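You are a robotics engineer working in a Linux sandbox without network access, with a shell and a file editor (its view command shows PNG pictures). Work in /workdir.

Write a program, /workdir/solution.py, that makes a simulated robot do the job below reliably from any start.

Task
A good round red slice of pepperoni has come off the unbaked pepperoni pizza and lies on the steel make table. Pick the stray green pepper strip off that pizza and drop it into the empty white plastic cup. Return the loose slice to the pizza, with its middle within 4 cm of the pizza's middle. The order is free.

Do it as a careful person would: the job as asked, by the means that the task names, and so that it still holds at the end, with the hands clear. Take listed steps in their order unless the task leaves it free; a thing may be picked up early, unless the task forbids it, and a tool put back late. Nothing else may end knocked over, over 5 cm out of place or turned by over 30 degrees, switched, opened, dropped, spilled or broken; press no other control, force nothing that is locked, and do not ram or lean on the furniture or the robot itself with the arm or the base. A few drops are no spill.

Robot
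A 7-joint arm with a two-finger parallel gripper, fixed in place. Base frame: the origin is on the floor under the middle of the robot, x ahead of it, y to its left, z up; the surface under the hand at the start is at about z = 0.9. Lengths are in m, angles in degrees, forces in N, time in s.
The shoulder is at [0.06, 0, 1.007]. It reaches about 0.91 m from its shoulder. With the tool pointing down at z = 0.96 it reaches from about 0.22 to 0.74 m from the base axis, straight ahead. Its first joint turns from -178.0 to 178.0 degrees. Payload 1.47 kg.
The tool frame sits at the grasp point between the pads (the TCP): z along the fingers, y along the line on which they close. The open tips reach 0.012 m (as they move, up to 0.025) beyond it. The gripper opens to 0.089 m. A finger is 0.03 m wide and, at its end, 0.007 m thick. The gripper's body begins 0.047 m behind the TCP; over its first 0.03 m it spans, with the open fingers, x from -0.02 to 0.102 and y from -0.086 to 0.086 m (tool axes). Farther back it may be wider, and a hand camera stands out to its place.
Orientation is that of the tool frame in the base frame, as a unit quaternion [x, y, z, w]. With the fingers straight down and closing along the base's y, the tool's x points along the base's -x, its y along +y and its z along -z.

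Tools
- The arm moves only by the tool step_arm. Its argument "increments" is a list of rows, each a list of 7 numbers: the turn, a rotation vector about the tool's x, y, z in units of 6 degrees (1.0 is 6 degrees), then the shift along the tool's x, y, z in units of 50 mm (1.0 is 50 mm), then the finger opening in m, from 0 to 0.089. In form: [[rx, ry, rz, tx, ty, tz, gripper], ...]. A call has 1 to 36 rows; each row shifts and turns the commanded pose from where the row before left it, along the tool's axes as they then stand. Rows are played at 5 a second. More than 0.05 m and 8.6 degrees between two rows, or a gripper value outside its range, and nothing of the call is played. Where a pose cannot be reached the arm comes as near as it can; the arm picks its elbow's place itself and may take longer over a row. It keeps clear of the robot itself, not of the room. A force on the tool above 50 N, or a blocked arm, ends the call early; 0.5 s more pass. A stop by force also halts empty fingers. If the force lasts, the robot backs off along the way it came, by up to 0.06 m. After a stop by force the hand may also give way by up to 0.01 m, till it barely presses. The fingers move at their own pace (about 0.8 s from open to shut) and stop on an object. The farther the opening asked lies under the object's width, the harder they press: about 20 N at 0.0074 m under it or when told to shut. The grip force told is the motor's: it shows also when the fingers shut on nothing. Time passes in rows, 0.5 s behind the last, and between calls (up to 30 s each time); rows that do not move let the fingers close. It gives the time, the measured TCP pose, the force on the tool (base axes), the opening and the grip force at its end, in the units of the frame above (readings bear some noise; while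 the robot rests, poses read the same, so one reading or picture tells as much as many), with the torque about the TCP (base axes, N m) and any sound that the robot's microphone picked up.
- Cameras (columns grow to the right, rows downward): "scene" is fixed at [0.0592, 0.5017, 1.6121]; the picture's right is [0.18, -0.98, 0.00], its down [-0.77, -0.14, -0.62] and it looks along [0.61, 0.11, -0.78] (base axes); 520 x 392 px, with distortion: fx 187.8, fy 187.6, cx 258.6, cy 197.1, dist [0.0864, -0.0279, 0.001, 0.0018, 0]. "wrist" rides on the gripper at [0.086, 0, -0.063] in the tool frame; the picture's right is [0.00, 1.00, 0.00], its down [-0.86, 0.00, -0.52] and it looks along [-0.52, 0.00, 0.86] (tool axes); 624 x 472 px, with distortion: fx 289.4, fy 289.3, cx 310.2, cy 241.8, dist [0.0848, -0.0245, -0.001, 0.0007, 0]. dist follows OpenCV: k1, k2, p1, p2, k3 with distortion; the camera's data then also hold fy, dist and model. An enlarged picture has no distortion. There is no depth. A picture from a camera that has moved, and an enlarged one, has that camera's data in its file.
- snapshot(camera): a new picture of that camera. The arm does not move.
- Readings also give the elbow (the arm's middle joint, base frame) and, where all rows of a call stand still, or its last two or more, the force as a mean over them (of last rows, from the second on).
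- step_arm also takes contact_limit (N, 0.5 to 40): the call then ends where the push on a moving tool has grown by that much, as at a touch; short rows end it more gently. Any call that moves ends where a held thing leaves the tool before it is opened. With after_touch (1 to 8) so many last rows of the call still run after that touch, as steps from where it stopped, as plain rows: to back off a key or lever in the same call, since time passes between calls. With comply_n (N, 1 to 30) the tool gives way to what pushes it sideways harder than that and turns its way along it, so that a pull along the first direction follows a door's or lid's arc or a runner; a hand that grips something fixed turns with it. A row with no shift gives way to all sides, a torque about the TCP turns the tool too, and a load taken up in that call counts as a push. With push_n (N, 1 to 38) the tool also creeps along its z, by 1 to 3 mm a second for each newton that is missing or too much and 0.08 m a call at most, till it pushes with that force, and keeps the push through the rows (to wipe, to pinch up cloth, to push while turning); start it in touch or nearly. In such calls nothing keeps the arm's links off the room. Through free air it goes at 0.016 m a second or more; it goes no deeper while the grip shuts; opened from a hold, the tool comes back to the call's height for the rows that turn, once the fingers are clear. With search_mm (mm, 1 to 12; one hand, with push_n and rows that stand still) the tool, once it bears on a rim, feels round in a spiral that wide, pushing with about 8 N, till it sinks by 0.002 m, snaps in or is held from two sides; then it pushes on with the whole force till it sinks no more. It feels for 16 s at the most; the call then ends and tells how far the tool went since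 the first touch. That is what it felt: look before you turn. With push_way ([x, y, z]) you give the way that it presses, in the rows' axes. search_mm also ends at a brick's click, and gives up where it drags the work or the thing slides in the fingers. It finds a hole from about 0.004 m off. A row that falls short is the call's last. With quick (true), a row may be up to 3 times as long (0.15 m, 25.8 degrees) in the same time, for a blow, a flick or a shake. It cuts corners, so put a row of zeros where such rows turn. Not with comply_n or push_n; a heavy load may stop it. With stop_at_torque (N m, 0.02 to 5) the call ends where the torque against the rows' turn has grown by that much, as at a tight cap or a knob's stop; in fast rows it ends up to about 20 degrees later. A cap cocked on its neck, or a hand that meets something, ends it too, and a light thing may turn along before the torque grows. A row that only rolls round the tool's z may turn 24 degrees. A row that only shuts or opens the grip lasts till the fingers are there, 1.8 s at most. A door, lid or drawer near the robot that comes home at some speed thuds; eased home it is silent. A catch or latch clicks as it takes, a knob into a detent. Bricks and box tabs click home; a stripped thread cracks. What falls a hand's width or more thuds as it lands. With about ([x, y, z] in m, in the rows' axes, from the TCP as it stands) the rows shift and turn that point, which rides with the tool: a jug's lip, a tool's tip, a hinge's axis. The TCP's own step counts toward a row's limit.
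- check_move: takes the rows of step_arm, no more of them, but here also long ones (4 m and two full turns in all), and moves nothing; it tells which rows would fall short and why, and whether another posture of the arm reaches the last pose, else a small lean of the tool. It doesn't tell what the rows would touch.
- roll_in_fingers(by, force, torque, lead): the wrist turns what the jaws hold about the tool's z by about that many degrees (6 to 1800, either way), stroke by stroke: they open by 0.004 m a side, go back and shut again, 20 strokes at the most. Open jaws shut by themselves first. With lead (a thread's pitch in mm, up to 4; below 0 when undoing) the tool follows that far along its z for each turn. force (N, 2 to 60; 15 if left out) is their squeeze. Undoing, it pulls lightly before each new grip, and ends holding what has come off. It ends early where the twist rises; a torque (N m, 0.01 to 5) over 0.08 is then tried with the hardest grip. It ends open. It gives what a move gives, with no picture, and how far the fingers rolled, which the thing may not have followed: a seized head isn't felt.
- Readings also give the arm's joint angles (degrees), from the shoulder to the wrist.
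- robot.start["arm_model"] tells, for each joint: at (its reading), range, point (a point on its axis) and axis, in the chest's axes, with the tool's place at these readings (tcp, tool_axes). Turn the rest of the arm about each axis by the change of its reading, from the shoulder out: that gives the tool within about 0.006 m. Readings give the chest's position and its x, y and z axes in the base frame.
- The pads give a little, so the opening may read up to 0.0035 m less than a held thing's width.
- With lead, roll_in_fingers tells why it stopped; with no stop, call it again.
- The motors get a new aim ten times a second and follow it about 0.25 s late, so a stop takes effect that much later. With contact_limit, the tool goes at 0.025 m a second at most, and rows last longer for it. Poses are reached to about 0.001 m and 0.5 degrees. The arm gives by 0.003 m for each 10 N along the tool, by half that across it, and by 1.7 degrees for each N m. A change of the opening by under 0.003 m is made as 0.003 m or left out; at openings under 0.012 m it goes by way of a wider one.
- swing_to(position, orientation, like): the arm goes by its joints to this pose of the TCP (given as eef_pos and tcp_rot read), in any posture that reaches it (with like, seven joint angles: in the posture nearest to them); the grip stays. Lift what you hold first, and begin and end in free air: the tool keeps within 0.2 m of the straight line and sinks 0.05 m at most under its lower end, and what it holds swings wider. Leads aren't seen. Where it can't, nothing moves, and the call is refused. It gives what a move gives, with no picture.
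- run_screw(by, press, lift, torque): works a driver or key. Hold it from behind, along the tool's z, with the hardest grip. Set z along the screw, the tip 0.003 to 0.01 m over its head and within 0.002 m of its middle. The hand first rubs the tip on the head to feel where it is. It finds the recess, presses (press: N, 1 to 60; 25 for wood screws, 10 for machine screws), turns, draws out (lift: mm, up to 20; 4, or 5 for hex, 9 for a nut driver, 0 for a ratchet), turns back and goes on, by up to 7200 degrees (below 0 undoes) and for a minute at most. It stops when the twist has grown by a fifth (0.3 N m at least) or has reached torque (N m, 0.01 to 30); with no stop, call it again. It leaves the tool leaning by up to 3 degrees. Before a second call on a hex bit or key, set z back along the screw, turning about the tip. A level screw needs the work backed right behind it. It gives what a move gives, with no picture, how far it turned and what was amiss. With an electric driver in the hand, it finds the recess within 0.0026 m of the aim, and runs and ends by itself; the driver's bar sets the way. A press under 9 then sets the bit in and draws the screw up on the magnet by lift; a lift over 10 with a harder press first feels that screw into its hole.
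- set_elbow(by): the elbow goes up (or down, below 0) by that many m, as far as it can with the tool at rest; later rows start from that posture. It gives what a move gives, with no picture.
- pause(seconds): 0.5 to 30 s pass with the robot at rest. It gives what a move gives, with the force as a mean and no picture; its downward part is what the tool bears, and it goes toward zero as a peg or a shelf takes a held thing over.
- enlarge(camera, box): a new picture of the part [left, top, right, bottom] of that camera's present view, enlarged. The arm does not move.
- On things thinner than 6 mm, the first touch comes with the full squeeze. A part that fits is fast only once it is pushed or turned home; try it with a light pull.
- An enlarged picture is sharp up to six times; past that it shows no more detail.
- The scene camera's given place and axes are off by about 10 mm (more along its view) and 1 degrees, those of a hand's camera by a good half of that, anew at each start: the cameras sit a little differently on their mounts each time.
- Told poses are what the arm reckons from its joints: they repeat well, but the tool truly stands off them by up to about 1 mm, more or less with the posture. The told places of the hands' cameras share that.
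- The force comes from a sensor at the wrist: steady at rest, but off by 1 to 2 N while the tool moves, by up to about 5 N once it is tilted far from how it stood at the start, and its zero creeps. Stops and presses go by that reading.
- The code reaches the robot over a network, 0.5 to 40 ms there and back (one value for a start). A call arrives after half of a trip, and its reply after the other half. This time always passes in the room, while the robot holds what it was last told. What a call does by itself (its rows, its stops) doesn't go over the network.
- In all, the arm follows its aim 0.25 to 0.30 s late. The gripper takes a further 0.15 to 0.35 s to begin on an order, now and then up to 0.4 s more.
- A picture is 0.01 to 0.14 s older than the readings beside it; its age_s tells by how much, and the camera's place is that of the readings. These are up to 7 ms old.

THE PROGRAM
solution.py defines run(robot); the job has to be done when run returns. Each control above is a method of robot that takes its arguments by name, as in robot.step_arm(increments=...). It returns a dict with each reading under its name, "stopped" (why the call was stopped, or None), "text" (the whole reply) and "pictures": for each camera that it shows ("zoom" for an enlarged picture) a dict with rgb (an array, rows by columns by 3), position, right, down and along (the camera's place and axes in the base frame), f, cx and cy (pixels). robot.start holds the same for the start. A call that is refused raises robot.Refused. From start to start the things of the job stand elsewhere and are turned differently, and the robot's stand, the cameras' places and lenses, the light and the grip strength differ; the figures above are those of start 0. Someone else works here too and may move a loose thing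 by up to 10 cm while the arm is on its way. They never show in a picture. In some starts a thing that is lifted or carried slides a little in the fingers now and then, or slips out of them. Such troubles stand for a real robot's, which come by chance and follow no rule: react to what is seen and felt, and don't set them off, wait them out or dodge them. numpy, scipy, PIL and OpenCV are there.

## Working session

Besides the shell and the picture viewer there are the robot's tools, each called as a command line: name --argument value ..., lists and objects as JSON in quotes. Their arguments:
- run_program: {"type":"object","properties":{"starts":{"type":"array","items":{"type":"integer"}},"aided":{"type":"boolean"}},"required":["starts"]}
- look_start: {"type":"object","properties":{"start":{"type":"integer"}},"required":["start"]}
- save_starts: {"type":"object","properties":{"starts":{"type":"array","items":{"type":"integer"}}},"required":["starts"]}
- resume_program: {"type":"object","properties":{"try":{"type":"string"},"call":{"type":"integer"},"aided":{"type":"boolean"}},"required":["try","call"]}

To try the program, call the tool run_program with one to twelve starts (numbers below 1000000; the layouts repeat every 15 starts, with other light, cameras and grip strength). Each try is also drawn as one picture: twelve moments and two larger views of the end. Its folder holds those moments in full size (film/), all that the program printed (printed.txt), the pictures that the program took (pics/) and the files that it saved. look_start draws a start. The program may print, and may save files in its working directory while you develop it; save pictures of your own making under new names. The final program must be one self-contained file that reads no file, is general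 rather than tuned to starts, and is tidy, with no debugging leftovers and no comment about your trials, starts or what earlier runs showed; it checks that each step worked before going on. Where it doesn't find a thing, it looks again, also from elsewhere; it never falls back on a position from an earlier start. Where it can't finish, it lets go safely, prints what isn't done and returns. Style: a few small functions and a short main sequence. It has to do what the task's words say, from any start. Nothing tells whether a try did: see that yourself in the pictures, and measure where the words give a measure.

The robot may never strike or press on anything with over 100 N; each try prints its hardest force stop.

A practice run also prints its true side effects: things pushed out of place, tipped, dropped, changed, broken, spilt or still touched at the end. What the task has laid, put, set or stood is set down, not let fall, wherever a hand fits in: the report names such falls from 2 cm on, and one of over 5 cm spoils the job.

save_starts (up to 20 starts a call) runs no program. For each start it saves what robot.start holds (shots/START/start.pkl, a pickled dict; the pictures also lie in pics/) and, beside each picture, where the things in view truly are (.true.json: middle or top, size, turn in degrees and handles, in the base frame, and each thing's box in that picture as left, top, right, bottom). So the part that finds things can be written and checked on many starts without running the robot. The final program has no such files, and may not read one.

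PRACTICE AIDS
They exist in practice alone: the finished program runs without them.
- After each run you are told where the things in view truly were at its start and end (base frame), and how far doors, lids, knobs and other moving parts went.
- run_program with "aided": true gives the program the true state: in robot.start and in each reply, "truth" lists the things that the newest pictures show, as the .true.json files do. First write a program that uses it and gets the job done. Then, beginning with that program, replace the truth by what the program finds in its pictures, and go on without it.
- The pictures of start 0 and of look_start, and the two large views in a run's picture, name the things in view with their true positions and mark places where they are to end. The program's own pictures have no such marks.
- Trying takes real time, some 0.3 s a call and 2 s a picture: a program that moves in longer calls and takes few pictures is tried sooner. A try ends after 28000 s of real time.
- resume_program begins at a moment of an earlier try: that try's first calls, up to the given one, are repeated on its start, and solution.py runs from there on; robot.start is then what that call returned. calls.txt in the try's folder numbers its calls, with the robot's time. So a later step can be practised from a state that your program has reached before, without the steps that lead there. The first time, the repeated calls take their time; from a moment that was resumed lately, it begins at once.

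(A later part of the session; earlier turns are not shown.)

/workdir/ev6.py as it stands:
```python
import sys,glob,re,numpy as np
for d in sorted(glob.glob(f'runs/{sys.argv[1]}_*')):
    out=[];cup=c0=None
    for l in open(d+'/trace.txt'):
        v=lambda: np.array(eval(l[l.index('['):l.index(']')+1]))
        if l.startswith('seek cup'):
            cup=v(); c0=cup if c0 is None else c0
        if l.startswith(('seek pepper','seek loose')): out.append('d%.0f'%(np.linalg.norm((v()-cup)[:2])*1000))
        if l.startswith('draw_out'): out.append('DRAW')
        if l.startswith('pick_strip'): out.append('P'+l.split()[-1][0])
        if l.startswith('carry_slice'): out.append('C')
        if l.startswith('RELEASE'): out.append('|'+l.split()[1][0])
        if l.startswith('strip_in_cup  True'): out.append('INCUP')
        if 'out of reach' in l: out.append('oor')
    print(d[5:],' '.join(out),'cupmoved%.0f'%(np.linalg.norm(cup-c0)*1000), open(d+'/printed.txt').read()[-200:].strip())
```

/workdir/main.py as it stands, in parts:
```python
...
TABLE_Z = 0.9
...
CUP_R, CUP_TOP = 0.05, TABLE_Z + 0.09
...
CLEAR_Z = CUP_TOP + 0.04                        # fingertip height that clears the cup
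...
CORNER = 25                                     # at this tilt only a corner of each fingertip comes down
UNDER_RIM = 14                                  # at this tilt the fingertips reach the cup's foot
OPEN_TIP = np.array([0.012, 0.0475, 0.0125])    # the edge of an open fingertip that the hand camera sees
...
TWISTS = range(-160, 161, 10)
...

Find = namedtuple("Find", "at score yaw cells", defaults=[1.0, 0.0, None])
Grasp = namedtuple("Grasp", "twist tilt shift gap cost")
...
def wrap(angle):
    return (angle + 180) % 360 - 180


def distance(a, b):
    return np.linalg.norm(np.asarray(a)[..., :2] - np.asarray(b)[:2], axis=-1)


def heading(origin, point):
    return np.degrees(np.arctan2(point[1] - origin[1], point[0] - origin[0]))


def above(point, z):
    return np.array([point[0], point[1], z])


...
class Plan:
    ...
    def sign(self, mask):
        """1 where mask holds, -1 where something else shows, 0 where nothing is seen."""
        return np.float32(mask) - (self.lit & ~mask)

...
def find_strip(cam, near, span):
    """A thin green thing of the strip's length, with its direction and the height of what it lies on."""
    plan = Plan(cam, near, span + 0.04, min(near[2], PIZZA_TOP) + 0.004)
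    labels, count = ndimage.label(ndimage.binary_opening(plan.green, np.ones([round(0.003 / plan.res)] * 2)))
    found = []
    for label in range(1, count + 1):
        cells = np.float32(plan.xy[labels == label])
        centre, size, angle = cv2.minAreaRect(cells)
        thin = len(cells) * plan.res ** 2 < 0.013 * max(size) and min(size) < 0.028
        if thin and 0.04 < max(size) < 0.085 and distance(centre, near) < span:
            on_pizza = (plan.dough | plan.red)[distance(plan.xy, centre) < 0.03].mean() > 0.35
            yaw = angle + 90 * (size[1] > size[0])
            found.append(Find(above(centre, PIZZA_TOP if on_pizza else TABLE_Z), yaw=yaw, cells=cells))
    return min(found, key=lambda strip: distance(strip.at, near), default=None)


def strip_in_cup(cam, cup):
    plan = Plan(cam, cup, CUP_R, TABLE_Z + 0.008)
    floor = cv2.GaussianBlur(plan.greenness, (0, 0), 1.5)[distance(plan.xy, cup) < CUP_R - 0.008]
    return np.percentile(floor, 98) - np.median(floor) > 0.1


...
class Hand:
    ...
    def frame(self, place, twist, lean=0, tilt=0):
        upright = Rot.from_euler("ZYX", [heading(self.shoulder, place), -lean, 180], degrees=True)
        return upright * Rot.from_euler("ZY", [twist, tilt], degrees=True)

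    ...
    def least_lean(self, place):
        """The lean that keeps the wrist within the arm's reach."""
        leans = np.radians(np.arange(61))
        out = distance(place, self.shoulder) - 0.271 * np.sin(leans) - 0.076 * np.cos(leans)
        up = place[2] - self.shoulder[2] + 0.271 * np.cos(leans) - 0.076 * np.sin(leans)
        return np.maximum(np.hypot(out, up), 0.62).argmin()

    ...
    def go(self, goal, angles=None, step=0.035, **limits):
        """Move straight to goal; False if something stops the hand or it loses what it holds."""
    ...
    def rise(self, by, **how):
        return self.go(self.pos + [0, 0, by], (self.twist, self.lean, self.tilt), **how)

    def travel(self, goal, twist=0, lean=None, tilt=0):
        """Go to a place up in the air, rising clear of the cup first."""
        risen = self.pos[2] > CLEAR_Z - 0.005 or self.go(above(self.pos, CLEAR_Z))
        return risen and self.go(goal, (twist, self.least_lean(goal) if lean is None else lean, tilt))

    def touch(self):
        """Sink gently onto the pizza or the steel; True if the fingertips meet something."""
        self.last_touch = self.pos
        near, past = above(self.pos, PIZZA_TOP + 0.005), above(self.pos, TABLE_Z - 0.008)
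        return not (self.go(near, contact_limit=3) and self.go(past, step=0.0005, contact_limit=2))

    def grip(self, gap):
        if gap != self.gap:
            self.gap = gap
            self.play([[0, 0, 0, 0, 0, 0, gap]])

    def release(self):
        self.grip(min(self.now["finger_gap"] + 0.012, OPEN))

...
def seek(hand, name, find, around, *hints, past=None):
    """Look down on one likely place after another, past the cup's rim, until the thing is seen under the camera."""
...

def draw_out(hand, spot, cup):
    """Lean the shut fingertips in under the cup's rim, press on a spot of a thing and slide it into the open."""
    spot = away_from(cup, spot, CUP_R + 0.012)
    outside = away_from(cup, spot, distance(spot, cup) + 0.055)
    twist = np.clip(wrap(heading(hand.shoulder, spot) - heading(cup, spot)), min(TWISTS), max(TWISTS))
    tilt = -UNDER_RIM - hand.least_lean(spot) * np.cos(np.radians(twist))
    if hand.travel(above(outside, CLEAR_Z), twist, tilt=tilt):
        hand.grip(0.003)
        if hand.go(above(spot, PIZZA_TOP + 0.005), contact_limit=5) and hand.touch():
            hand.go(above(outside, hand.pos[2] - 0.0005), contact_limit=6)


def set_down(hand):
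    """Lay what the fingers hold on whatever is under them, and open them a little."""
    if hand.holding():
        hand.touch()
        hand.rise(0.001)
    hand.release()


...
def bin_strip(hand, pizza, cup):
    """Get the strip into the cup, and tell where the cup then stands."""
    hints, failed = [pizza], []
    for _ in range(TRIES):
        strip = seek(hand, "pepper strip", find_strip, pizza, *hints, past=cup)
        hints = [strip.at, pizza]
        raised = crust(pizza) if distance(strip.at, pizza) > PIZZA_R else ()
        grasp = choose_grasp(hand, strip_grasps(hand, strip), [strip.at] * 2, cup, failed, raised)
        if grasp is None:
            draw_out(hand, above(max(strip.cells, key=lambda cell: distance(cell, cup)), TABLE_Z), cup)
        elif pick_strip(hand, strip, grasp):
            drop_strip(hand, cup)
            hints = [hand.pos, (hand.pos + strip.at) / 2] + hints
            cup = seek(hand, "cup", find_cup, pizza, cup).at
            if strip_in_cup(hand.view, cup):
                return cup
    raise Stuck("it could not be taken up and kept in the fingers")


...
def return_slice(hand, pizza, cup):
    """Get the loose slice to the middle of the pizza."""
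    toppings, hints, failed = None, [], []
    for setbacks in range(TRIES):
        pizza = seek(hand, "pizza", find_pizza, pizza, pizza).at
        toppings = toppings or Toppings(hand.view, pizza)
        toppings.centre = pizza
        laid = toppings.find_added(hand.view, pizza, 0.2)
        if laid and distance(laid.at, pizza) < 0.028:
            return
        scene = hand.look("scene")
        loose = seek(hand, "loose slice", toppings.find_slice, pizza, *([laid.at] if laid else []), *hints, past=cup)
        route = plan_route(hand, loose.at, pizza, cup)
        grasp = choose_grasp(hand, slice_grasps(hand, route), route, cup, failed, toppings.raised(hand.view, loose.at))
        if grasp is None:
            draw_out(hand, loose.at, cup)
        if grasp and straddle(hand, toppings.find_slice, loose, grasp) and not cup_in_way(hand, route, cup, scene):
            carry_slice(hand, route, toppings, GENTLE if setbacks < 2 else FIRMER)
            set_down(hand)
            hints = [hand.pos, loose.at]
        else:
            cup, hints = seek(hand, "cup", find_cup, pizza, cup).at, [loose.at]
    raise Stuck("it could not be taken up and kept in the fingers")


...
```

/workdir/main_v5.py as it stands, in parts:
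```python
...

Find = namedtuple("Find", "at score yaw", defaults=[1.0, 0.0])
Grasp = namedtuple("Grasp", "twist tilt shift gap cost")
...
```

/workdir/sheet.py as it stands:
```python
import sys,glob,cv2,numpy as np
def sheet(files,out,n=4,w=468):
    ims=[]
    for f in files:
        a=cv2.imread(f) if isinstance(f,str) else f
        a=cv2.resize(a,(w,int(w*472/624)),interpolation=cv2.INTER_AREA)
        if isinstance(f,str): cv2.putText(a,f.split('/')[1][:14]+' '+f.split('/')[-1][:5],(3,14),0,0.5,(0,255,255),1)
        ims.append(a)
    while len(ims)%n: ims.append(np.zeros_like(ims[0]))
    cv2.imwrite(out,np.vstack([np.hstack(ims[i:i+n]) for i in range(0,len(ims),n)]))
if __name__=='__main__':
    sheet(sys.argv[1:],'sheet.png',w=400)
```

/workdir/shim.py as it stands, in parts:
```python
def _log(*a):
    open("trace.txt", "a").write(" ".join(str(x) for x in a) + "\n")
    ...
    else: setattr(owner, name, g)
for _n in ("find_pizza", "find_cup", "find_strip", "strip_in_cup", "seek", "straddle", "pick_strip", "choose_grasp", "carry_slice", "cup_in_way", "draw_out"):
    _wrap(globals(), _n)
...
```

```bash
cd /workdir && sed -n 314,368p main.py; echo ------; grep -n "" runs/043_start306/trace.txt | sed -n 60,150p | cut -c1-170
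```

```text
        self.casts = {name: colour_cast(cam) for name, cam in self.now["pictures"].items()}
        self.mount_errors = []
        self.first_views = [self.calibrated(self.now, name) for name in self.casts]
        self.view = None

    def sync(self):
        """Take the measured pose as the commanded one."""
        self.rot = Rot.from_quat(self.now["tcp_rot"])
        self.pos = self.now["eef_pos"] + self.rot.apply(tips(self.tilt))

    def frame(self, place, twist, lean=0, tilt=0):
        upright = Rot.from_euler("ZYX", [heading(self.shoulder, place), -lean, 180], degrees=True)
        return upright * Rot.from_euler("ZY", [twist, tilt], degrees=True)

    def reaches(self, place):
        return 0.27 < distance(place, self.shoulder) < 0.88 and abs(heading(self.shoulder, place)) < FRONT

    def least_lean(self, place):
        """The lean that keeps the wrist within the arm's reach."""
        leans = np.radians(np.arange(61))
        out = distance(place, self.shoulder) - 0.271 * np.sin(leans) - 0.076 * np.cos(leans)
        up = place[2] - self.shoulder[2] + 0.271 * np.cos(leans) - 0.076 * np.sin(leans)
        return np.maximum(np.hypot(out, up), 0.62).argmin()

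    def rows_to(self, goal, angles, step):
        """Rows for a straight move, as many as keep each row's shift and turn small."""
        start = [self.twist, self.lean, self.tilt]
        slack = (self.frame(self.pos, *start).inv() * self.rot).as_rotvec()
        count = int(np.linalg.norm(goal - self.pos) / step) + 1
        while True:
            poses = np.linspace([*self.pos, *start, *slack], [*goal, *angles, 0, 0, 0], count + 1)
            rots = Rot.concatenate([self.frame(pose[:3], *pose[3:6]) * Rot.from_rotvec(pose[6:]) for pose in poses])
            turns = (rots[:-1].inv() * rots[1:]).as_rotvec(degrees=True)
            if np.linalg.norm(turns, axis=1).max() < 7:
                break
            count += 1 + count // 5
        shifts = rots[:-1].inv().apply(np.diff(poses[:, :3] - rots.apply([tips(pose[5]) for pose in poses]), axis=0))
        self.pos, self.rot, (self.twist, self.lean, self.tilt) = goal, rots[-1], angles
        return np.column_stack([turns / 6, shifts / 0.05, np.full(count, self.gap)]).tolist()

    def play(self, rows, **limits):
        """Run rows, and tell why they ended early, if they did."""
        for first in range(0, len(rows), 36):
            self.now = self.robot.step_arm(increments=rows[first:first + 36], **limits)
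            if self.now["stopped"] or "out of reach" in self.now["text"]:
                self.sync()
                return self.now["stopped"] or "out of reach"
        return None

    def go(self, goal, angles=None, step=0.035, **limits):
        """Move straight to goal; False if something stops the hand or it loses what it holds."""
        angles = angles or (self.twist, self.least_lean(goal), self.tilt)
        for _ in range(TRIES):
            stop = self.play(self.rows_to(goal, angles, step), **limits)
            if not (stop and "left the tool" in stop and self.holding()):
------
60:  t98 n1 [0.5554, 0.2489, 0.9018] tw140 l0 g16.4/13.3 f9.3 Fz0.3 
61:  t99 n1 [0.555, 0.2487, 0.9017] tw140 l0 g28.3/28.4 f0.0 Fz0.4 
62:  t101 n4 [0.5547, 0.2481, 1.0294] tw140 l0 g28.3/28.4 f0.2 Fz0.0 
63:  t111 n47 [0.5177, 0.235, 1.0301] tw-160 l0 g28.3/28.4 f0.0 Fz0.1 
64:  t112 n1 [0.5177, 0.235, 1.03] tw-160 l0 g11.7/12.0 f0.0 Fz0.2 
65:  t117 n4 [0.5172, 0.2352, 0.9197] tw-160 l0 g11.7/12.0 f0.1 Fz0.4 
66:  t125 n57 [0.5168, 0.2352, 0.9024] tw-160 l0 g11.7/12.0 f0.1 Fz0.7 stopped in row 35: the force on the tool
67:  t126 n1 [0.5168, 0.2357, 0.9028] tw-160 l0 g11.7/12.0 f0.1 Fz0.3 
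68:  t129 n13 [0.6354, 0.2749, 0.9081] tw-160 l0 g11.7/12.0 f0.1 Fz9.4 
69:  t130 n2 [0.6031, 0.2636, 0.9295] tw-160 l0 g11.7/12.0 f0.1 Fz0.2 
70:RELEASE pushed
71:  t131 n3 [0.6036, 0.264, 1.0307] tw-160 l0 g11.7/12.0 f0.0 Fz0.4 
72:  t137 n26 [0.6712, 0.2836, 1.1] tw0 l31 g11.7/12.0 f0.2 Fz-0.1 
73:  t140 n1 [0.6713, 0.2833, 1.1001] tw0 l31 g88.9/89.0 f0.0 Fz0.1 
74:find_cup  [0.706, 0.296, 0.99] s0.84 y0
75:seek cup [0.706, 0.296, 0.99] s0.84 y0
76:strip_in_cup  False
77:  t141 n3 [0.576, 0.251, 1.1004] tw0 l31 g88.9/89.0 f0.0 Fz0.6 
78:find_strip  [0.64, 0.273, 0.9] s1.00 y73
79:seek pepper strip [0.64, 0.273, 0.9] s1.00 y73
80:choose_grasp  tw-153 ti0 sh12 g71
81:  t147 n26 [0.6286, 0.2732, 1.0305] tw-153 l2 g88.9/89.0 f0.0 Fz0.4 
82:  t149 n1 [0.6282, 0.2736, 1.0302] tw-153 l2 g70.7/70.8 f0.1 Fz0.4 
83:  t154 n4 [0.628, 0.2733, 0.9201] tw-153 l0 g70.7/70.8 f0.0 Fz0.4 
84:find_strip  [0.647, 0.273, 0.9] s1.00 y72
85:  t154 n1 [0.6352, 0.2734, 0.9206] tw-153 l0 g70.7/70.8 f0.1 Fz0.5 
86:  t155 n1 [0.6344, 0.2734, 0.92] tw-153 l0 g70.7/70.8 f0.0 Fz0.2 
87:  t167 n57 [0.634, 0.2734, 0.8942] tw-153 l0 g70.7/70.8 f0.0 Fz0.9 stopped in row 18: the force on the tool
88:straddle  True
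89:  t168 n1 [0.6341, 0.2727, 0.8998] tw-153 l0 g70.7/70.8 f0.0 Fz0.6 
90:  t169 n1 [0.6346, 0.2729, 0.9007] tw-153 l0 g13.5/13.3 f0.2 Fz2.1 stopped in row 1: the held thing left th
91:  t170 n1 [0.6345, 0.2729, 0.9004] tw-153 l0 g5.2/5.0 f0.1 Fz0.6 
92:  t171 n3 [0.634, 0.2731, 0.9218] tw-153 l0 g5.2/5.0 f0.1 Fz0.4 
93:pick_strip  False
94:  t173 n4 [0.6345, 0.2728, 1.0297] tw-153 l3 g5.2/5.0 f0.0 Fz0.3 
95:  t179 n26 [0.585, 0.2501, 1.1007] tw0 l31 g5.2/5.0 f0.2 Fz0.4 
96:  t182 n1 [0.5851, 0.2498, 1.1001] tw0 l31 g88.9/89.0 f0.1 Fz0.3 
97:find_strip  [0.673, 0.273, 0.9] s1.00 y167
98:seek pepper strip [0.673, 0.273, 0.9] s1.00 y167
99:choose_grasp  None
100:  t188 n26 [0.5946, 0.2482, 1.0304] tw-160 l0 g88.4/89.0 f0.1 Fz0.9 
101:  t190 n1 [0.5948, 0.2481, 1.0304] tw-160 l0 g2.9/3.0 f0.0 Fz0.3 
102:  t195 n4 [0.6455, 0.2696, 0.9201] tw-160 l0 g2.9/3.0 f0.0 Fz0.6 
103:  t196 n1 [0.6453, 0.2694, 0.9202] tw-160 l0 g2.9/3.0 f0.1 Fz0.7 
104:  t203 n57 [0.6455, 0.2697, 0.9073] tw-160 l0 g2.9/3.0 f0.0 Fz1.2 stopped in row 31: the force on the tool
105:  t205 n2 [0.5946, 0.2482, 0.9061] tw-160 l0 g2.9/3.0 f0.1 Fz0.4 
106:draw_out  None
107:  t207 n4 [0.5946, 0.2485, 1.0295] tw-160 l0 g2.9/3.0 f0.0 Fz0.1 
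108:  t212 n26 [0.5969, 0.2281, 1.0989] tw0 l31 g2.9/3.0 f0.0 Fz0.3 
109:  t215 n1 [0.5973, 0.2276, 1.0992] tw0 l31 g88.4/89.0 f0.0 Fz0.3 
110:find_strip  [0.673, 0.272, 0.9] s1.00 y168
111:seek pepper strip [0.673, 0.272, 0.9] s1.00 y168
112:choose_grasp  None
113:  t221 n26 [0.5946, 0.2483, 1.0292] tw-160 l0 g88.4/89.0 f0.1 Fz0.3 
114:  t223 n1 [0.5946, 0.2481, 1.0295] tw-160 l0 g3.1/3.0 f0.1 Fz0.5 
115:  t228 n4 [0.6456, 0.27, 0.9201] tw-160 l0 g3.1/3.0 f0.0 Fz0.6 
116:  t229 n1 [0.6454, 0.2698, 0.9201] tw-160 l0 g3.1/3.0 f0.0 Fz0.6 
117:  t235 n57 [0.6464, 0.27, 0.9068] tw-160 l0 g3.1/3.0 f0.1 Fz1.5 stopped in row 30: the force on the tool
118:  t238 n2 [0.5938, 0.248, 0.9059] tw-160 l0 g3.1/3.0 f0.0 Fz0.9 
119:draw_out  None
120:  t240 n4 [0.5939, 0.2484, 1.0293] tw-160 l0 g3.1/3.0 f0.0 Fz0.2 
121:  t245 n26 [0.5979, 0.2271, 1.0998] tw0 l31 g3.1/3.0 f0.0 Fz0.5 
122:  t248 n1 [0.5981, 0.227, 1.1001] tw0 l31 g88.9/89.0 f0.2 Fz0.4 
123:find_strip  [0.673, 0.271, 0.9] s1.00 y169
124:seek pepper strip [0.673, 0.271, 0.9] s1.00 y169
125:choose_grasp  None
126:  t254 n26 [0.5948, 0.2457, 1.0301] tw-160 l0 g88.9/89.0 f0.0 Fz0.8 
127:  t256 n1 [0.5948, 0.2458, 1.0298] tw-160 l0 g2.9/3.0 f0.0 Fz0.7 
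128:  t261 n4 [0.645, 0.2685, 0.9205] tw-160 l0 g2.9/3.0 f0.0 Fz0.5 
129:  t262 n1 [0.6449, 0.2684, 0.9203] tw-160 l0 g2.9/3.0 f0.0 Fz0.6 
130:  t268 n57 [0.6447, 0.268, 0.9069] tw-160 l0 g2.9/3.0 f0.0 Fz1.5 stopped in row 30: the force on the tool
131:  t271 n2 [0.5941, 0.2457, 0.9067] tw-160 l0 g2.9/3.0 f0.1 Fz0.6 
132:draw_out  None
133:  t272 n4 [0.5948, 0.2454, 1.0299] tw-160 l0 g2.9/3.0 f0.1 Fz0.5 
134:  t278 n26 [0.599, 0.2249, 1.1] tw0 l31 g2.9/3.0 f0.0 Fz0.4 
135:  t281 n1 [0.599, 0.2251, 1.1] tw0 l31 g88.9/89.0 f0.0 Fz0.5 
136:find_strip  [0.672, 0.271, 0.9] s1.00 y171
137:seek pepper strip [0.672, 0.271, 0.9] s1.00 y171
138:choose_grasp  None
139:  t287 n26 [0.5944, 0.2437, 1.0299] tw160 l0 g88.9/89.0 f0.0 Fz0.4 
140:  t289 n1 [0.594, 0.2444, 1.0301] tw160 l0 g2.9/3.0 f0.0 Fz0.7 
141:  t294 n4 [0.644, 0.2674, 0.9199] tw160 l0 g2.9/3.0 f0.1 Fz0.6 
142:  t295 n1 [0.6439, 0.2673, 0.9199] tw160 l0 g2.9/3.0 f0.0 Fz0.6 
143:  t301 n57 [0.6449, 0.268, 0.9072] tw160 l0 g2.9/3.0 f0.0 Fz1.0 stopped in row 28: the force on the tool
144:  t304 n2 [0.5934, 0.2445, 0.9067] tw160 l0 g2.9/3.0 f0.1 Fz0.8 
145:draw_out  None
146:  t305 n4 [0.5924, 0.2438, 1.029] tw160 l0 g2.9/3.0 f0.1 Fz-0.2 
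147:  t311 n26 [0.5972, 0.2254, 1.1] tw0 l31 g2.9/3.0 f0.1 Fz0.4 
148:  t314 n1 [0.5974, 0.2252, 1.1002] tw0 l31 g88.9/89.0 f0.0 Fz0.5 
149:find_strip  [0.672, 0.271, 0.9] s1.00 y169
150:seek pepper strip [0.672, 0.271, 0.9] s1.00 y169
```

```bash
cd /workdir && grep -n "" runs/043_start310/trace.txt | sed -n 20,75p | cut -c1-170; echo ...; grep -n -B8 -A8 "out of reach" runs/043_start310/trace.txt | head -50 | cut -c1-170; ls runs/043_start306/pics | head -40
```

```text
20:find_strip  [0.321, 0.418, 0.915] s1.00 y129
21:  t23 n1 [0.321, 0.4177, 0.9344] tw-72 l0 g35.9/36.0 f0.0 Fz-0.2 
22:  t24 n1 [0.3211, 0.4179, 0.9196] tw-72 l0 g35.9/36.0 f0.1 Fz0.0 
23:  t28 n57 [0.3209, 0.4177, 0.9147] tw-72 l0 g35.9/36.0 f0.6 Fz1.1 stopped in row 14: the force on the tool
24:straddle  True
25:  t29 n1 [0.3206, 0.4174, 0.9162] tw-72 l0 g35.9/36.0 f0.2 Fz-0.3 
26:  t30 n1 [0.321, 0.4174, 0.9166] tw-72 l0 g16.4/13.3 f10.0 Fz0.1 
27:  t32 n3 [0.321, 0.4171, 0.936] tw-72 l0 g16.4/13.3 f9.3 Fz-0.2 
28:pick_strip  True
29:  t33 n3 [0.3211, 0.4174, 1.0297] tw-72 l0 g16.4/13.3 f10.3 Fz-0.6 
30:  t36 n11 [0.6864, 0.3359, 1.0291] tw-38 l17 g16.4/13.3 f9.6 Fz-0.2 
31:  t37 n1 [0.6864, 0.3359, 1.029] tw-38 l17 g39.5/40.0 f0.0 Fz0.5 
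32:RELEASE high
33:  t39 n7 [0.7193, 0.2959, 1.0987] tw0 l31 g39.5/40.0 f0.0 Fz0.7 
34:  t42 n1 [0.7196, 0.296, 1.0996] tw0 l31 g88.9/89.0 f0.1 Fz0.5 
35:find_cup  [0.75, 0.305, 0.99] s0.83 y0
36:seek cup [0.75, 0.305, 0.99] s0.83 y0
37:strip_in_cup  False
38:  t43 n3 [0.6335, 0.3333, 1.099] tw0 l31 g88.9/89.0 f0.1 Fz0.6 
39:find_strip  [0.718, 0.353, 0.9] s1.00 y18
40:seek pepper strip [0.718, 0.353, 0.9] s1.00 y18
41:choose_grasp  None
42:  t47 n17 [0.6501, 0.3882, 1.0294] tw-111 l16 g88.9/89.0 f0.1 Fz0.5 
43:  t49 n1 [0.6501, 0.3879, 1.0292] tw-111 l16 g3.6/3.0 f0.0 Fz0.4 
44:  t54 n4 [0.6923, 0.3532, 0.9193] tw-111 l11 g3.6/3.0 f0.0 Fz0.4 
45:  t55 n1 [0.6922, 0.3533, 0.9196] tw-111 l11 g3.6/3.0 f0.1 Fz0.5 
46:  t61 n57 [0.693, 0.3531, 0.9071] tw-111 l10 g3.6/3.0 f0.0 Fz1.0 stopped in row 29: the force on the tool
47:  t64 n2 [0.6483, 0.3872, 0.9066] tw-111 l7 g3.6/3.0 f0.1 Fz0.4 
48:draw_out  None
49:  t66 n4 [0.6489, 0.3876, 1.0287] tw-111 l16 g3.6/3.0 f0.2 Fz-0.1 
50:  t69 n17 [0.6699, 0.3729, 1.1001] tw0 l31 g3.6/3.0 f0.1 Fz0.2 
51:  t72 n1 [0.6696, 0.3732, 1.0996] tw0 l31 g88.9/89.0 f0.0 Fz0.3 
52:find_strip  [0.722, 0.354, 0.9] s1.00 y17
53:seek pepper strip [0.722, 0.354, 0.9] s1.00 y17
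54:choose_grasp  None
55:  t76 n17 [0.6518, 0.3896, 1.03] tw-110 l16 g88.9/89.0 f0.1 Fz0.3 
56:  t78 n1 [0.6517, 0.3899, 1.0297] tw-110 l16 g3.9/3.0 f0.1 Fz0.3 
57:  t83 n4 [0.6933, 0.3534, 0.9195] tw-110 l12 g3.9/3.0 f0.1 Fz0.3 
58:  t84 n1 [0.6931, 0.3535, 0.9195] tw-110 l12 g3.9/3.0 f0.1 Fz0.3 
59:  t90 n57 [0.693, 0.3532, 0.907] tw-110 l10 g3.9/3.0 f0.0 Fz1.7 stopped in row 29: the force on the tool
60:  t93 n2 [0.652, 0.3893, 0.9067] tw-110 l8 g3.9/3.0 f0.2 Fz0.6 
61:draw_out  None
62:  t94 n4 [0.6518, 0.3897, 1.0303] tw-110 l16 g3.9/3.0 f0.0 Fz0.7 
63:  t98 n17 [0.6758, 0.376, 1.0999] tw0 l31 g3.9/3.0 f0.1 Fz0.3 
64:  t101 n1 [0.6758, 0.3759, 1.0999] tw0 l31 g88.9/89.0 f0.1 Fz0.5 
65:find_strip  [0.721, 0.355, 0.9] s1.00 y17
66:seek pepper strip [0.721, 0.355, 0.9] s1.00 y17
67:choose_grasp  None
68:  t105 n17 [0.6534, 0.392, 1.0299] tw-109 l17 g88.9/89.0 f0.1 Fz0.6 
69:  t107 n1 [0.6537, 0.3919, 1.0298] tw-109 l17 g2.9/3.0 f0.0 Fz0.3 
70:  t112 n4 [0.6933, 0.3558, 0.9201] tw-109 l12 g2.9/3.0 f0.0 Fz0.6 
71:  t113 n1 [0.6935, 0.3554, 0.9203] tw-109 l12 g2.9/3.0 f0.1 Fz0.3 
72:  t118 n57 [0.6945, 0.3548, 0.9095] tw-109 l11 g2.9/3.0 f0.0 Fz1.1 stopped in row 25: the force on the tool
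73:  t121 n2 [0.6531, 0.3919, 0.9095] tw-109 l8 g2.9/3.0 f0.1 Fz-0.1 
74:draw_out  None
75:  t122 n4 [0.6529, 0.392, 1.0297] tw-109 l17 g2.9/3.0 f0.0 Fz0.2 
...
183-  t355 n3 [0.7129, 0.3701, 0.9321] tw-83 l15 g5.2/5.0 f0.1 Fz0.4 
184-pick_strip  False
185-  t357 n3 [0.7135, 0.3702, 1.0298] tw-83 l24 g5.2/5.0 f0.1 Fz0.3 
186-  t360 n14 [0.6773, 0.3779, 1.0997] tw0 l31 g5.2/5.0 f0.2 Fz-0.3 
187-  t363 n1 [0.6775, 0.3777, 1.0994] tw0 l31 g88.9/89.0 f0.1 Fz0.6 
188-find_strip  [0.736, 0.366, 0.9] s1.00 y19
189-seek pepper strip [0.736, 0.366, 0.9] s1.00 y19
190-choose_grasp  None
191:  t365 n9 [0.7194, 0.4096, 1.0708] tw-56 l41 g88.9/89.0 f0.0 Fz0.4 out of reach
192-draw_out  None
193-  t367 n5 [0.6977, 0.3847, 1.1] tw0 l31 g88.9/89.0 f0.0 Fz0.6 
194-find_strip  [0.737, 0.366, 0.9] s1.00 y18
195-seek pepper strip [0.737, 0.366, 0.9] s1.00 y18
196-choose_grasp  None
197:  t368 n9 [0.7257, 0.4093, 1.0776] tw-54 l42 g88.9/89.0 f0.1 Fz0.9 out of reach
198-draw_out  None
199-  t370 n4 [0.6988, 0.3823, 1.0987] tw0 l31 g88.9/89.0 f0.0 Fz-0.5 
200-find_strip  [0.736, 0.365, 0.9] s1.00 y18
201-seek pepper strip [0.736, 0.365, 0.9] s1.00 y18
202-choose_grasp  None
203:  t371 n9 [0.7277, 0.4075, 1.078] tw-54 l42 g88.9/89.0 f0.1 Fz1.2 out of reach
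204-draw_out  None
205-  t372 n4 [0.6975, 0.3843, 1.0993] tw0 l31 g88.9/89.0 f0.0 Fz0.6 
206-find_strip  [0.736, 0.365, 0.9] s1.00 y18
207-seek pepper strip [0.736, 0.365, 0.9] s1.00 y18
208-choose_grasp  None
209:  t374 n9 [0.726, 0.408, 1.0786] tw-54 l42 g88.9/89.0 f0.0 Fz0.4 out of reach
210-draw_out  None
211-  t375 n4 [0.6984, 0.3845, 1.0991] tw0 l31 g88.9/89.0 f0.1 Fz0.8 
212-find_strip  [0.736, 0.366, 0.9] s1.00 y18
213-seek pepper strip [0.736, 0.366, 0.9] s1.00 y18
214-choose_grasp  None
215:  t377 n9 [0.7255, 0.4092, 1.0773] tw-56 l41 g88.9/89.0 f0.1 Fz0.1 out of reach
216-draw_out  None
217-  t378 n4 [0.6981, 0.3844, 1.0995] tw0 l31 g88.9/89.0 f0.1 Fz0.3 
218-find_strip  [0.737, 0.366, 0.9] s1.00 y18
219-seek pepper strip [0.737, 0.366, 0.9] s1.00 y18
220-choose_grasp  None
221:  t380 n9 [0.7271, 0.4088, 1.0781] tw-54 l42 g88.9/89.0 f0.0 Fz0.6 out of reach
222-draw_out  None
223-  t381 n4 [0.6976, 0.3838, 1.1] tw0 l31 g88.9/89.0 f0.1 Fz0.7 
224-find_strip  [0.736, 0.365, 0.9] s1.00 y19
225-seek pepper strip [0.736, 0.365, 0.9] s1.00 y19
226-choose_grasp  None
227:  t383 n9 [0.7249, 0.4084, 1.0792] tw-55 l41 g88.9/89.0 f0.1 Fz0.8 out of reach
228-draw_out  None
229-  t384 n4 [0.698, 0.3834, 1.0989] tw0 l31 g88.9/89.0 f0.1 Fz0.9 
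230-find_strip  [0.736, 0.365, 0.9] s1.00 y18
231-seek pepper strip [0.736, 0.365, 0.9] s1.00 y18
232-choose_grasp  None
000_scene.json
000_scene.png
000_wrist.json
000_wrist.png
002_wrist.json
002_wrist.png
005_wrist.json
005_wrist.png
007_wrist.json
007_wrist.png
010_wrist.json
010_wrist.png
015_wrist.json
015_wrist.png
032_wrist.json
032_wrist.png
034_wrist.json
034_wrist.png
036_wrist.json
036_wrist.png
042_wrist.json
042_wrist.png
080_wrist.json
080_wrist.png
082_wrist.json
082_wrist.png
087_wrist.json
087_wrist.png
104_wrist.json
104_wrist.png
118_wrist.json
118_wrist.png
131_wrist.json
131_wrist.png
144_wrist.json
144_wrist.png
157_wrist.json
157_wrist.png
170_wrist.json
170_wrist.png
```

```bash
cd /workdir && python3 sheet.py runs/043_start306/pics/082_wrist.png runs/043_start306/pics/104_wrist.png runs/043_start306/pics/131_wrist.png $(ls runs/043_start310/pics/*wrist.png | sed -n 7,9p); cat runs/043_start306/calls.txt | sed -n 100,120p | cut -c1-160; cat runs/043_start310/calls.txt | sed -n 28,48p | cut -c1-160
```

```text
100 238.2 s step_arm
101 239.6 s step_arm
102 245.3 s step_arm
103 246.3 s pause
104 248.1 s step_arm
105 248.1 s snapshot
106 254.0 s step_arm
107 255.5 s step_arm
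108 261.0 s step_arm
109 261.7 s step_arm
110 268.3 s step_arm
111 271.0 s step_arm
112 272.3 s step_arm
113 278.1 s step_arm
114 279.1 s pause
115 280.8 s step_arm
116 280.9 s snapshot
117 286.9 s step_arm
118 288.6 s step_arm
119 294.0 s step_arm
120 294.8 s step_arm
28 47.1 s step_arm
29 48.9 s step_arm
30 54.3 s step_arm
31 55.0 s step_arm
32 61.4 s step_arm
33 64.1 s step_arm
34 65.5 s step_arm
35 69.4 s step_arm
36 70.4 s pause
37 72.1 s step_arm
38 72.1 s snapshot
39 76.2 s step_arm
40 77.9 s step_arm
41 83.3 s step_arm
42 84.1 s step_arm
43 90.4 s step_arm
44 93.1 s step_arm
45 94.5 s step_arm
46 98.5 s step_arm
47 99.5 s pause
48 101.0 s step_arm
```

View /workdir/sheet.png

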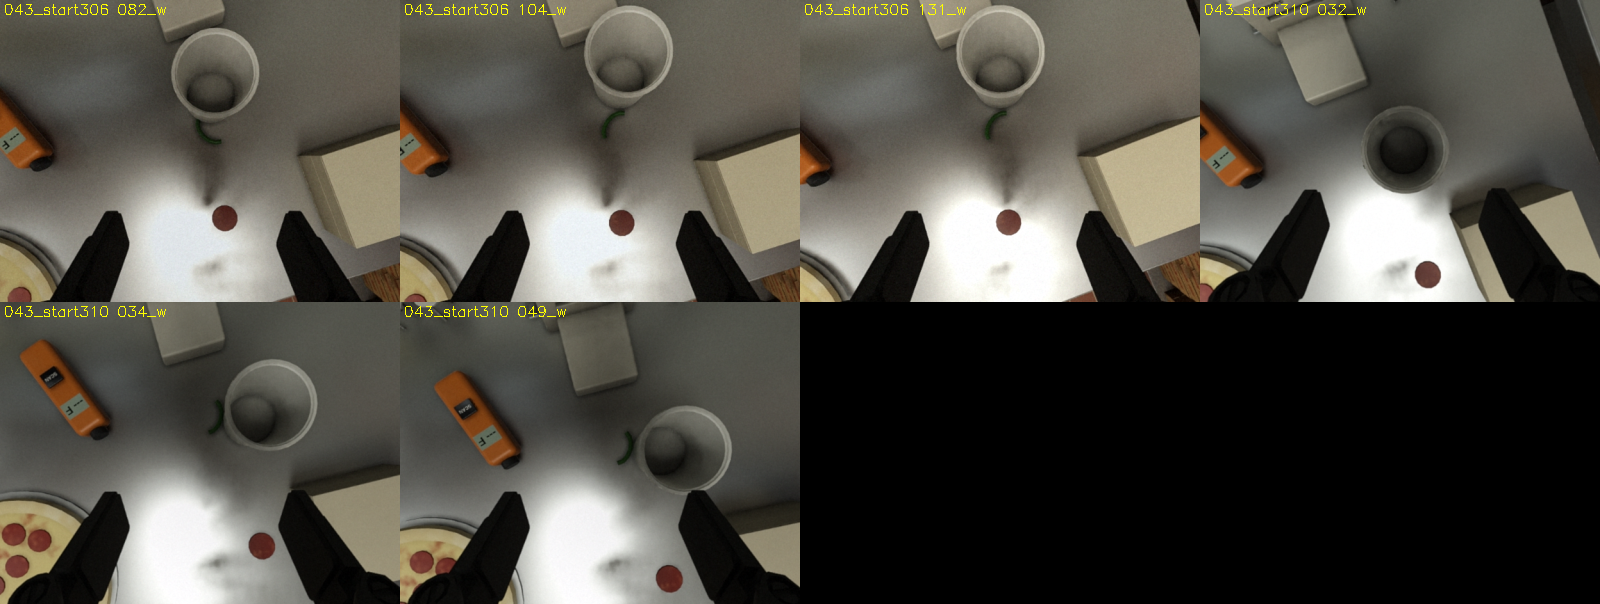

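```bash
cd /workdir && python3 - <<'EOF'
s = open('main.py').read()
a = s.index('def draw_out('); b = s.index('def set_down(')
s = s[:a] + '''def sweep_out(hand, place, cup):
    """Lean the shut fingertips in under the cup's rim and sweep what lies there along the steel into the open."""
    twist = wrap(heading(hand.shoulder, place) - heading(cup, place))
    twist = np.copysign(np.clip(abs(twist), 90 * (distance(place, hand.shoulder) > 0.55), max(TWISTS)), twist)
    tilt = -UNDER_RIM - hand.least_lean(place) * np.cos(np.radians(twist))
    start, end = cup + hand.frame(place, twist).apply([[CUP_R + 0.014, side * np.sign(twist), 0] for side in (-0.06, 0.07)])
    if hand.travel(above(start, CLEAR_Z), twist, tilt=tilt):
        hand.grip(0.003)
        if hand.touch() and hand.rise(0.0005):
            hand.go(above(end, hand.pos[2]), step=0.005, contact_limit=4)


''' + s[b:]
s = s.replace('Find = namedtuple("Find", "at score yaw cells", defaults=[1.0, 0.0, None])', 'Find = namedtuple("Find", "at score yaw", defaults=[1.0, 0.0])')
s = s.replace(', yaw=yaw, cells=cells))', ', yaw=yaw))')
s = s.replace('''            draw_out(hand, above(max(strip.cells, key=lambda cell: distance(cell, cup)), TABLE_Z), cup)
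''', '''            sweep_out(hand, strip.at, cup)
''')
s = s.replace('''            hints = [hand.pos, (hand.pos + strip.at) / 2] + hints
            cup = seek(hand, "cup", find_cup, pizza, cup).at
            if strip_in_cup(hand.view, cup):
                return cup
''', '''            hints = [hand.pos, (hand.pos + strip.at) / 2] + hints
        cup = seek(hand, "cup", find_cup, pizza, cup).at
        if strip_in_cup(hand.view, cup):
            return cup
''')
s = s.replace('draw_out(hand, loose.at, cup)', 'sweep_out(hand, loose.at, cup)')
s = s.replace('UNDER_RIM = 14 ', 'UNDER_RIM = 12 ')
open('main.py','w').write(s)
EOF
sed -i 's/"draw_out"/"sweep_out"/' shim.py; sed -i "s/draw_out/sweep_out/; s/'DRAW'/'SW'/" ev6.py
cat > force_foot.py <<'EOF'

_drop = drop_strip
_count = [0]
TRIES = 24
def drop_strip(hand, cup):
    _count[0] += 1
    if _count[0] > 4:
        return _drop(hand, cup)
    rng = np.random.default_rng(int(cup[0] * 1e6) + _count[0])
    tw = rng.choice([-1, 1]) * rng.uniform(85, 160)
    out = hand.frame(cup, tw).apply([1, 0, 0])
    spot = above(cup + 0.062 * out, TABLE_Z)
    twist = np.clip(wrap(heading(hand.shoulder, spot) - heading(cup, spot)), -160, 160)
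    lean = hand.least_lean(spot) * np.cos(np.radians(twist))
    if _count[0] == 2:
        hand.travel(above(cup + 0.11 * out, CLEAR_Z), twist, tilt=-12 - lean)
        hand.go(above(cup + 0.11 * out, 0.925), contact_limit=4)
        hand.go(above(cup + 0.067 * out, 0.925), contact_limit=4)
        hand.release()
        hand.go(above(cup + 0.1 * out, 0.94))
        _log("RELEASE radial")
    else:
        t = wrap(twist + rng.choice([-90, 90]) + rng.uniform(-15, 15))
        hand.travel(above(cup + 0.15 * out, CLEAR_Z), t if abs(t) < 160 else wrap(t + 180))
        set_down(hand)
        hand.travel(above(cup + 0.195 * out, CLEAR_Z), twist, tilt=-7 - lean)
        hand.grip(0.025)
        hand.touch(); hand.rise(0.0007)
        hand.go(above(cup + rng.uniform(0.069, 0.078) * out, hand.pos[2]), step=0.01, contact_limit=4)
        hand.go(above(cup + 0.1 * out, 0.92))
        _log("RELEASE pushed")
EOF
diff main_v5.py main.py; cat main.py shim.py force_foot.py > solution.py
```

```text
20a21
> UNDER_RIM = 12                                  # at this tilt the fingertips reach the cup's foot
50a52,57
> def away_from(centre, point, least):
>     """The point, moved level and straight away from centre until it is at least that far from it."""
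>     bearing = np.radians(heading(centre, point))
>     return point + max(least - distance(point, centre), 0) * np.array([np.cos(bearing), np.sin(bearing), 0])
> 
> 
213c220,221
<             found.append(Find(above(centre, PIZZA_TOP if on_pizza else TABLE_Z), yaw=angle + 90 * (size[1] > size[0])))
---
>             yaw = angle + 90 * (size[1] > size[0])
>             found.append(Find(above(centre, PIZZA_TOP if on_pizza else TABLE_Z), yaw=yaw))
446,447c454,455
< def seek(hand, name, find, around, *hints):
<     """Look down on one likely place after another until the thing is seen right under the camera."""
---
> def seek(hand, name, find, around, *hints, past=None):
>     """Look down on one likely place after another, past the cup's rim, until the thing is seen under the camera."""
450c458
<             seen = find(hand.look_down(guess), guess, 0.2)
---
>             seen = find(hand.look_down(guess if past is None else away_from(past, guess, 2 * CUP_R)), guess, 0.2)
474c482
<     """The grasp that spares the cup, keeps the tips off raised places and differs from those that failed here."""
---
>     """The grasp, if any, that spares the cup, keeps the tips off raised places and differs from those that failed."""
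483c491
<         return room < 0.002, grasp.cost + underfoot + 20 * repeats - 2000 * room
---
>         return room < 0.005, grasp.cost + underfoot + 20 * repeats - 2000 * room
487c495
<         raise Stuck("it lies too close to the cup for the hand")
---
>         return None
505a514,525
> def sweep_out(hand, place, cup):
>     """Lean the shut fingertips in under the cup's rim and sweep what lies there along the steel into the open."""
>     twist = wrap(heading(hand.shoulder, place) - heading(cup, place))
>     twist = np.copysign(np.clip(abs(twist), 90 * (distance(place, hand.shoulder) > 0.55), max(TWISTS)), twist)
>     tilt = -UNDER_RIM - hand.least_lean(place) * np.cos(np.radians(twist))
>     start, end = cup + hand.frame(place, twist).apply([[CUP_R + 0.014, side * np.sign(twist), 0] for side in (-0.06, 0.07)])
>     if hand.travel(above(start, CLEAR_Z), twist, tilt=tilt):
>         hand.grip(0.003)
>         if hand.touch() and hand.rise(0.0005):
>             hand.go(above(end, hand.pos[2]), step=0.005, contact_limit=4)
> 
> 
553c573
<         strip = seek(hand, "pepper strip", find_strip, pizza, *hints)
---
>         strip = seek(hand, "pepper strip", find_strip, pizza, *hints, past=cup)
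556c576,579
<         if pick_strip(hand, strip, choose_grasp(hand, strip_grasps(hand, strip), [strip.at] * 2, cup, failed, raised)):
---
>         grasp = choose_grasp(hand, strip_grasps(hand, strip), [strip.at] * 2, cup, failed, raised)
>         if grasp is None:
>             sweep_out(hand, strip.at, cup)
>         elif pick_strip(hand, strip, grasp):
559,562c582,585
<             cup = seek(hand, "cup", find_cup, pizza, cup).at
<             if strip_in_cup(hand.view, cup):
<                 return cup
<     raise Stuck("the pepper strip could not be kept in the fingers")
---
>         cup = seek(hand, "cup", find_cup, pizza, cup).at
>         if strip_in_cup(hand.view, cup):
>             return cup
>     raise Stuck("it could not be taken up and kept in the fingers")
618c641
<         loose = seek(hand, "loose slice", toppings.find_slice, pizza, *([laid.at] if laid else []), *hints)
---
>         loose = seek(hand, "loose slice", toppings.find_slice, pizza, *([laid.at] if laid else []), *hints, past=cup)
621,622c644,646
<         astride = straddle(hand, toppings.find_slice, loose, grasp)
<         if astride and not cup_in_way(hand, route, cup, scene):
---
>         if grasp is None:
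>             sweep_out(hand, loose.at, cup)
>         if grasp and straddle(hand, toppings.find_slice, loose, grasp) and not cup_in_way(hand, route, cup, scene):
628c652
<     raise Stuck("the slice could not be kept in the fingers")
---
>     raise Stuck("it could not be taken up and kept in the fingers")
```

run_program --starts '[306,307,310,311]'

```text
start 306: the program ran to its end; ended at 440 s after 200 calls; force stops 0; side effects: none; picture: runs/044_start306/film.png
truly, at the start (base frame, m): green pepper strip middle [0.204, 0.402, 0.916], turned -51.0 degrees; cheese cup middle [0.696, 0.294, 0.945], turned 83.0 degrees; pepperoni slice middle [0.53, 0.182, 0.901], turned 17.0 degrees; unbaked pepperoni pizza middle [0.208, 0.477, 0.909], turned 20.0 degrees; pizza screen middle [0.208, 0.477, 0.902], turned -45.0 degrees
truly, at the end (base frame, m): cheese cup middle [0.709, 0.283, 0.945], turned 85.0 degrees; pepperoni slice middle [0.21, 0.477, 0.916], turned 67.0 degrees; unbaked pepperoni pizza middle [0.206, 0.476, 0.909], turned 19.0 degrees; pizza screen middle [0.208, 0.477, 0.902], turned -45.0 degrees; make table right drawer middle [0.326, 0.397, 0.764], slid to 0.0 (shut 0.0, open 0.343); infrared thermometer middle [0.517, 0.555, 0.916], turned 155.0 degrees; infrared thermometer button middle [0.526, 0.574, 0.935], slid to -0.0 (shut 0.0, open 0.002)
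truly, parts that move: make table right drawer slides from 0 (shut) to 343 (open) mm: 0 at the start, 0 to 0 on the way, 0 at the end; infrared thermometer button slides from 0 (shut) to 2 (open) mm: -0 at the start, -0 to -0 on the way, -0 at the end; takeaway wing box lid turns from 0 (shut) to 150 (open) degrees: -0 at the start, -0 to -0 on the way, -0 at the end; ticket print button slides from 0 (shut) to 2 (open) mm: -0 at the start, -0 to -0 on the way, -0 at the end; ticket printer lid turns from 0 (shut) to 88 (open) degrees: -0 at the start, -0 to -0 on the way, -0 at the end; make table left drawer slides from 0 (shut) to 343 (open) mm: 0 at the start, 0 to 0 on the way, 0 at the end

start 307: the program ran to its end; ended at 181 s after 91 calls; force stops 0; side effects: pepper on the floor; picture: runs/044_start307/film.png
truly, at the start (base frame, m): green pepper strip middle [0.321, 0.421, 0.916], turned -51.0 degrees; cheese cup middle [0.51, 0.147, 0.945], turned -138.0 degrees; pepperoni slice middle [0.582, 0.271, 0.901], turned 12.0 degrees; unbaked pepperoni pizza middle [0.324, 0.496, 0.909], turned 20.0 degrees
truly, at the end (base frame, m): cheese cup middle [0.51, 0.147, 0.945], turned -138.0 degrees; pepperoni slice middle [0.325, 0.498, 0.916], turned 46.0 degrees; unbaked pepperoni pizza middle [0.324, 0.496, 0.909], turned 20.0 degrees; pizza screen middle [0.324, 0.496, 0.902], turned -45.0 degrees; infrared thermometer middle [0.634, 0.574, 0.916], turned 155.0 degrees
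truly, parts that move: make table right drawer slides from 0 (shut) to 343 (open) mm: 0 at the start, 0 to 0 on the way, 0 at the end; takeaway wing box lid turns from 0 (shut) to 150 (open) degrees: -0 at the start, -0 to -0 on the way, -0 at the end; infrared thermometer button slides from 0 (shut) to 2 (open) mm: -0 at the start, -0 to -0 on the way, -0 at the end
Not done: the pepper strip is not in the cup (the pepper strip was not found).

start 310: the program ran to its end; ended at 838 s after 502 calls; force stops 0; side effects: none; picture: runs/044_start310/film.png
truly, at the start (base frame, m): green pepper strip middle [0.323, 0.419, 0.916], turned -51.0 degrees; cheese cup middle [0.746, 0.304, 0.945], turned 8.0 degrees; pepperoni slice middle [0.571, 0.183, 0.901], turned 106.0 degrees; unbaked pepperoni pizza middle [0.326, 0.494, 0.909], turned 20.0 degrees
truly, at the end (base frame, m): green pepper strip middle [0.726, 0.437, 0.904], turned -74.0 degrees; cheese cup middle [0.746, 0.304, 0.945], turned 8.0 degrees; pepperoni slice middle [0.328, 0.495, 0.916], turned 149.0 degrees; unbaked pepperoni pizza middle [0.325, 0.492, 0.909], turned 19.0 degrees; pizza screen middle [0.326, 0.494, 0.902], turned -45.0 degrees; infrared thermometer middle [0.636, 0.572, 0.916], turned 155.0 degrees
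truly, parts that move: make table right drawer slides from 0 (shut) to 343 (open) mm: 0 at the start, 0 to 0 on the way, 0 at the end; takeaway wing box lid turns from 0 (shut) to 150 (open) degrees: -0 at the start, -0 to -0 on the way, -0 at the end; ticket print button slides from 0 (shut) to 2 (open) mm: -0 at the start, -0 to -0 on the way, -0 at the end; infrared thermometer button slides from 0 (shut) to 2 (open) mm: -0 at the start, -0 to -0 on the way, -0 at the end; probe thermometer button slides from 0 (shut) to 2 (open) mm: -0 at the start, -0 to -0 on the way, -0 at the end
Not done: the pepper strip is not in the cup (it could not be taken up and kept in the fingers).

start 311: the program ran to its end; ended at 420 s after 200 calls; force stops 0; side effects: none; picture: runs/044_start311/film.png
truly, at the start (base frame, m): green pepper strip middle [0.167, 0.365, 0.916], turned -51.0 degrees; cheese cup middle [0.396, 0.273, 0.945], turned -152.0 degrees; pepperoni slice middle [0.525, 0.165, 0.901], turned -160.0 degrees; unbaked pepperoni pizza middle [0.17, 0.439, 0.909], turned 20.0 degrees; pizza screen middle [0.17, 0.439, 0.902], turned -45.0 degrees
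truly, at the end (base frame, m): cheese cup middle [0.395, 0.287, 0.945], turned -154.0 degrees; pepperoni slice middle [0.17, 0.444, 0.916], turned -103.0 degrees; unbaked pepperoni pizza middle [0.169, 0.44, 0.909], turned 19.0 degrees; pizza screen middle [0.169, 0.44, 0.902], turned -45.0 degrees; infrared thermometer middle [0.48, 0.517, 0.916], turned 155.0 degrees; infrared thermometer button middle [0.488, 0.536, 0.935], slid to -0.0 (shut 0.0, open 0.002)
truly, parts that move: make table right drawer slides from 0 (shut) to 343 (open) mm: 0 at the start, 0 to 0 on the way, 0 at the end; infrared thermometer button slides from 0 (shut) to 2 (open) mm: -0 at the start, -0 to -0 on the way, -0 at the end; takeaway wing box lid turns from 0 (shut) to 150 (open) degrees: -0 at the start, -0 to -0 on the way, -0 at the end; ticket print button slides from 0 (shut) to 2 (open) mm: -0 at the start, -0 to -0 on the way, -0 at the end; ticket printer lid turns from 0 (shut) to 88 (open) degrees: -0 at the start, -0 to -0 on the way, -0 at the end; make table left drawer slides from 0 (shut) to 343 (open) mm: 0 at the start, 0 to 0 on the way, 0 at the end
```

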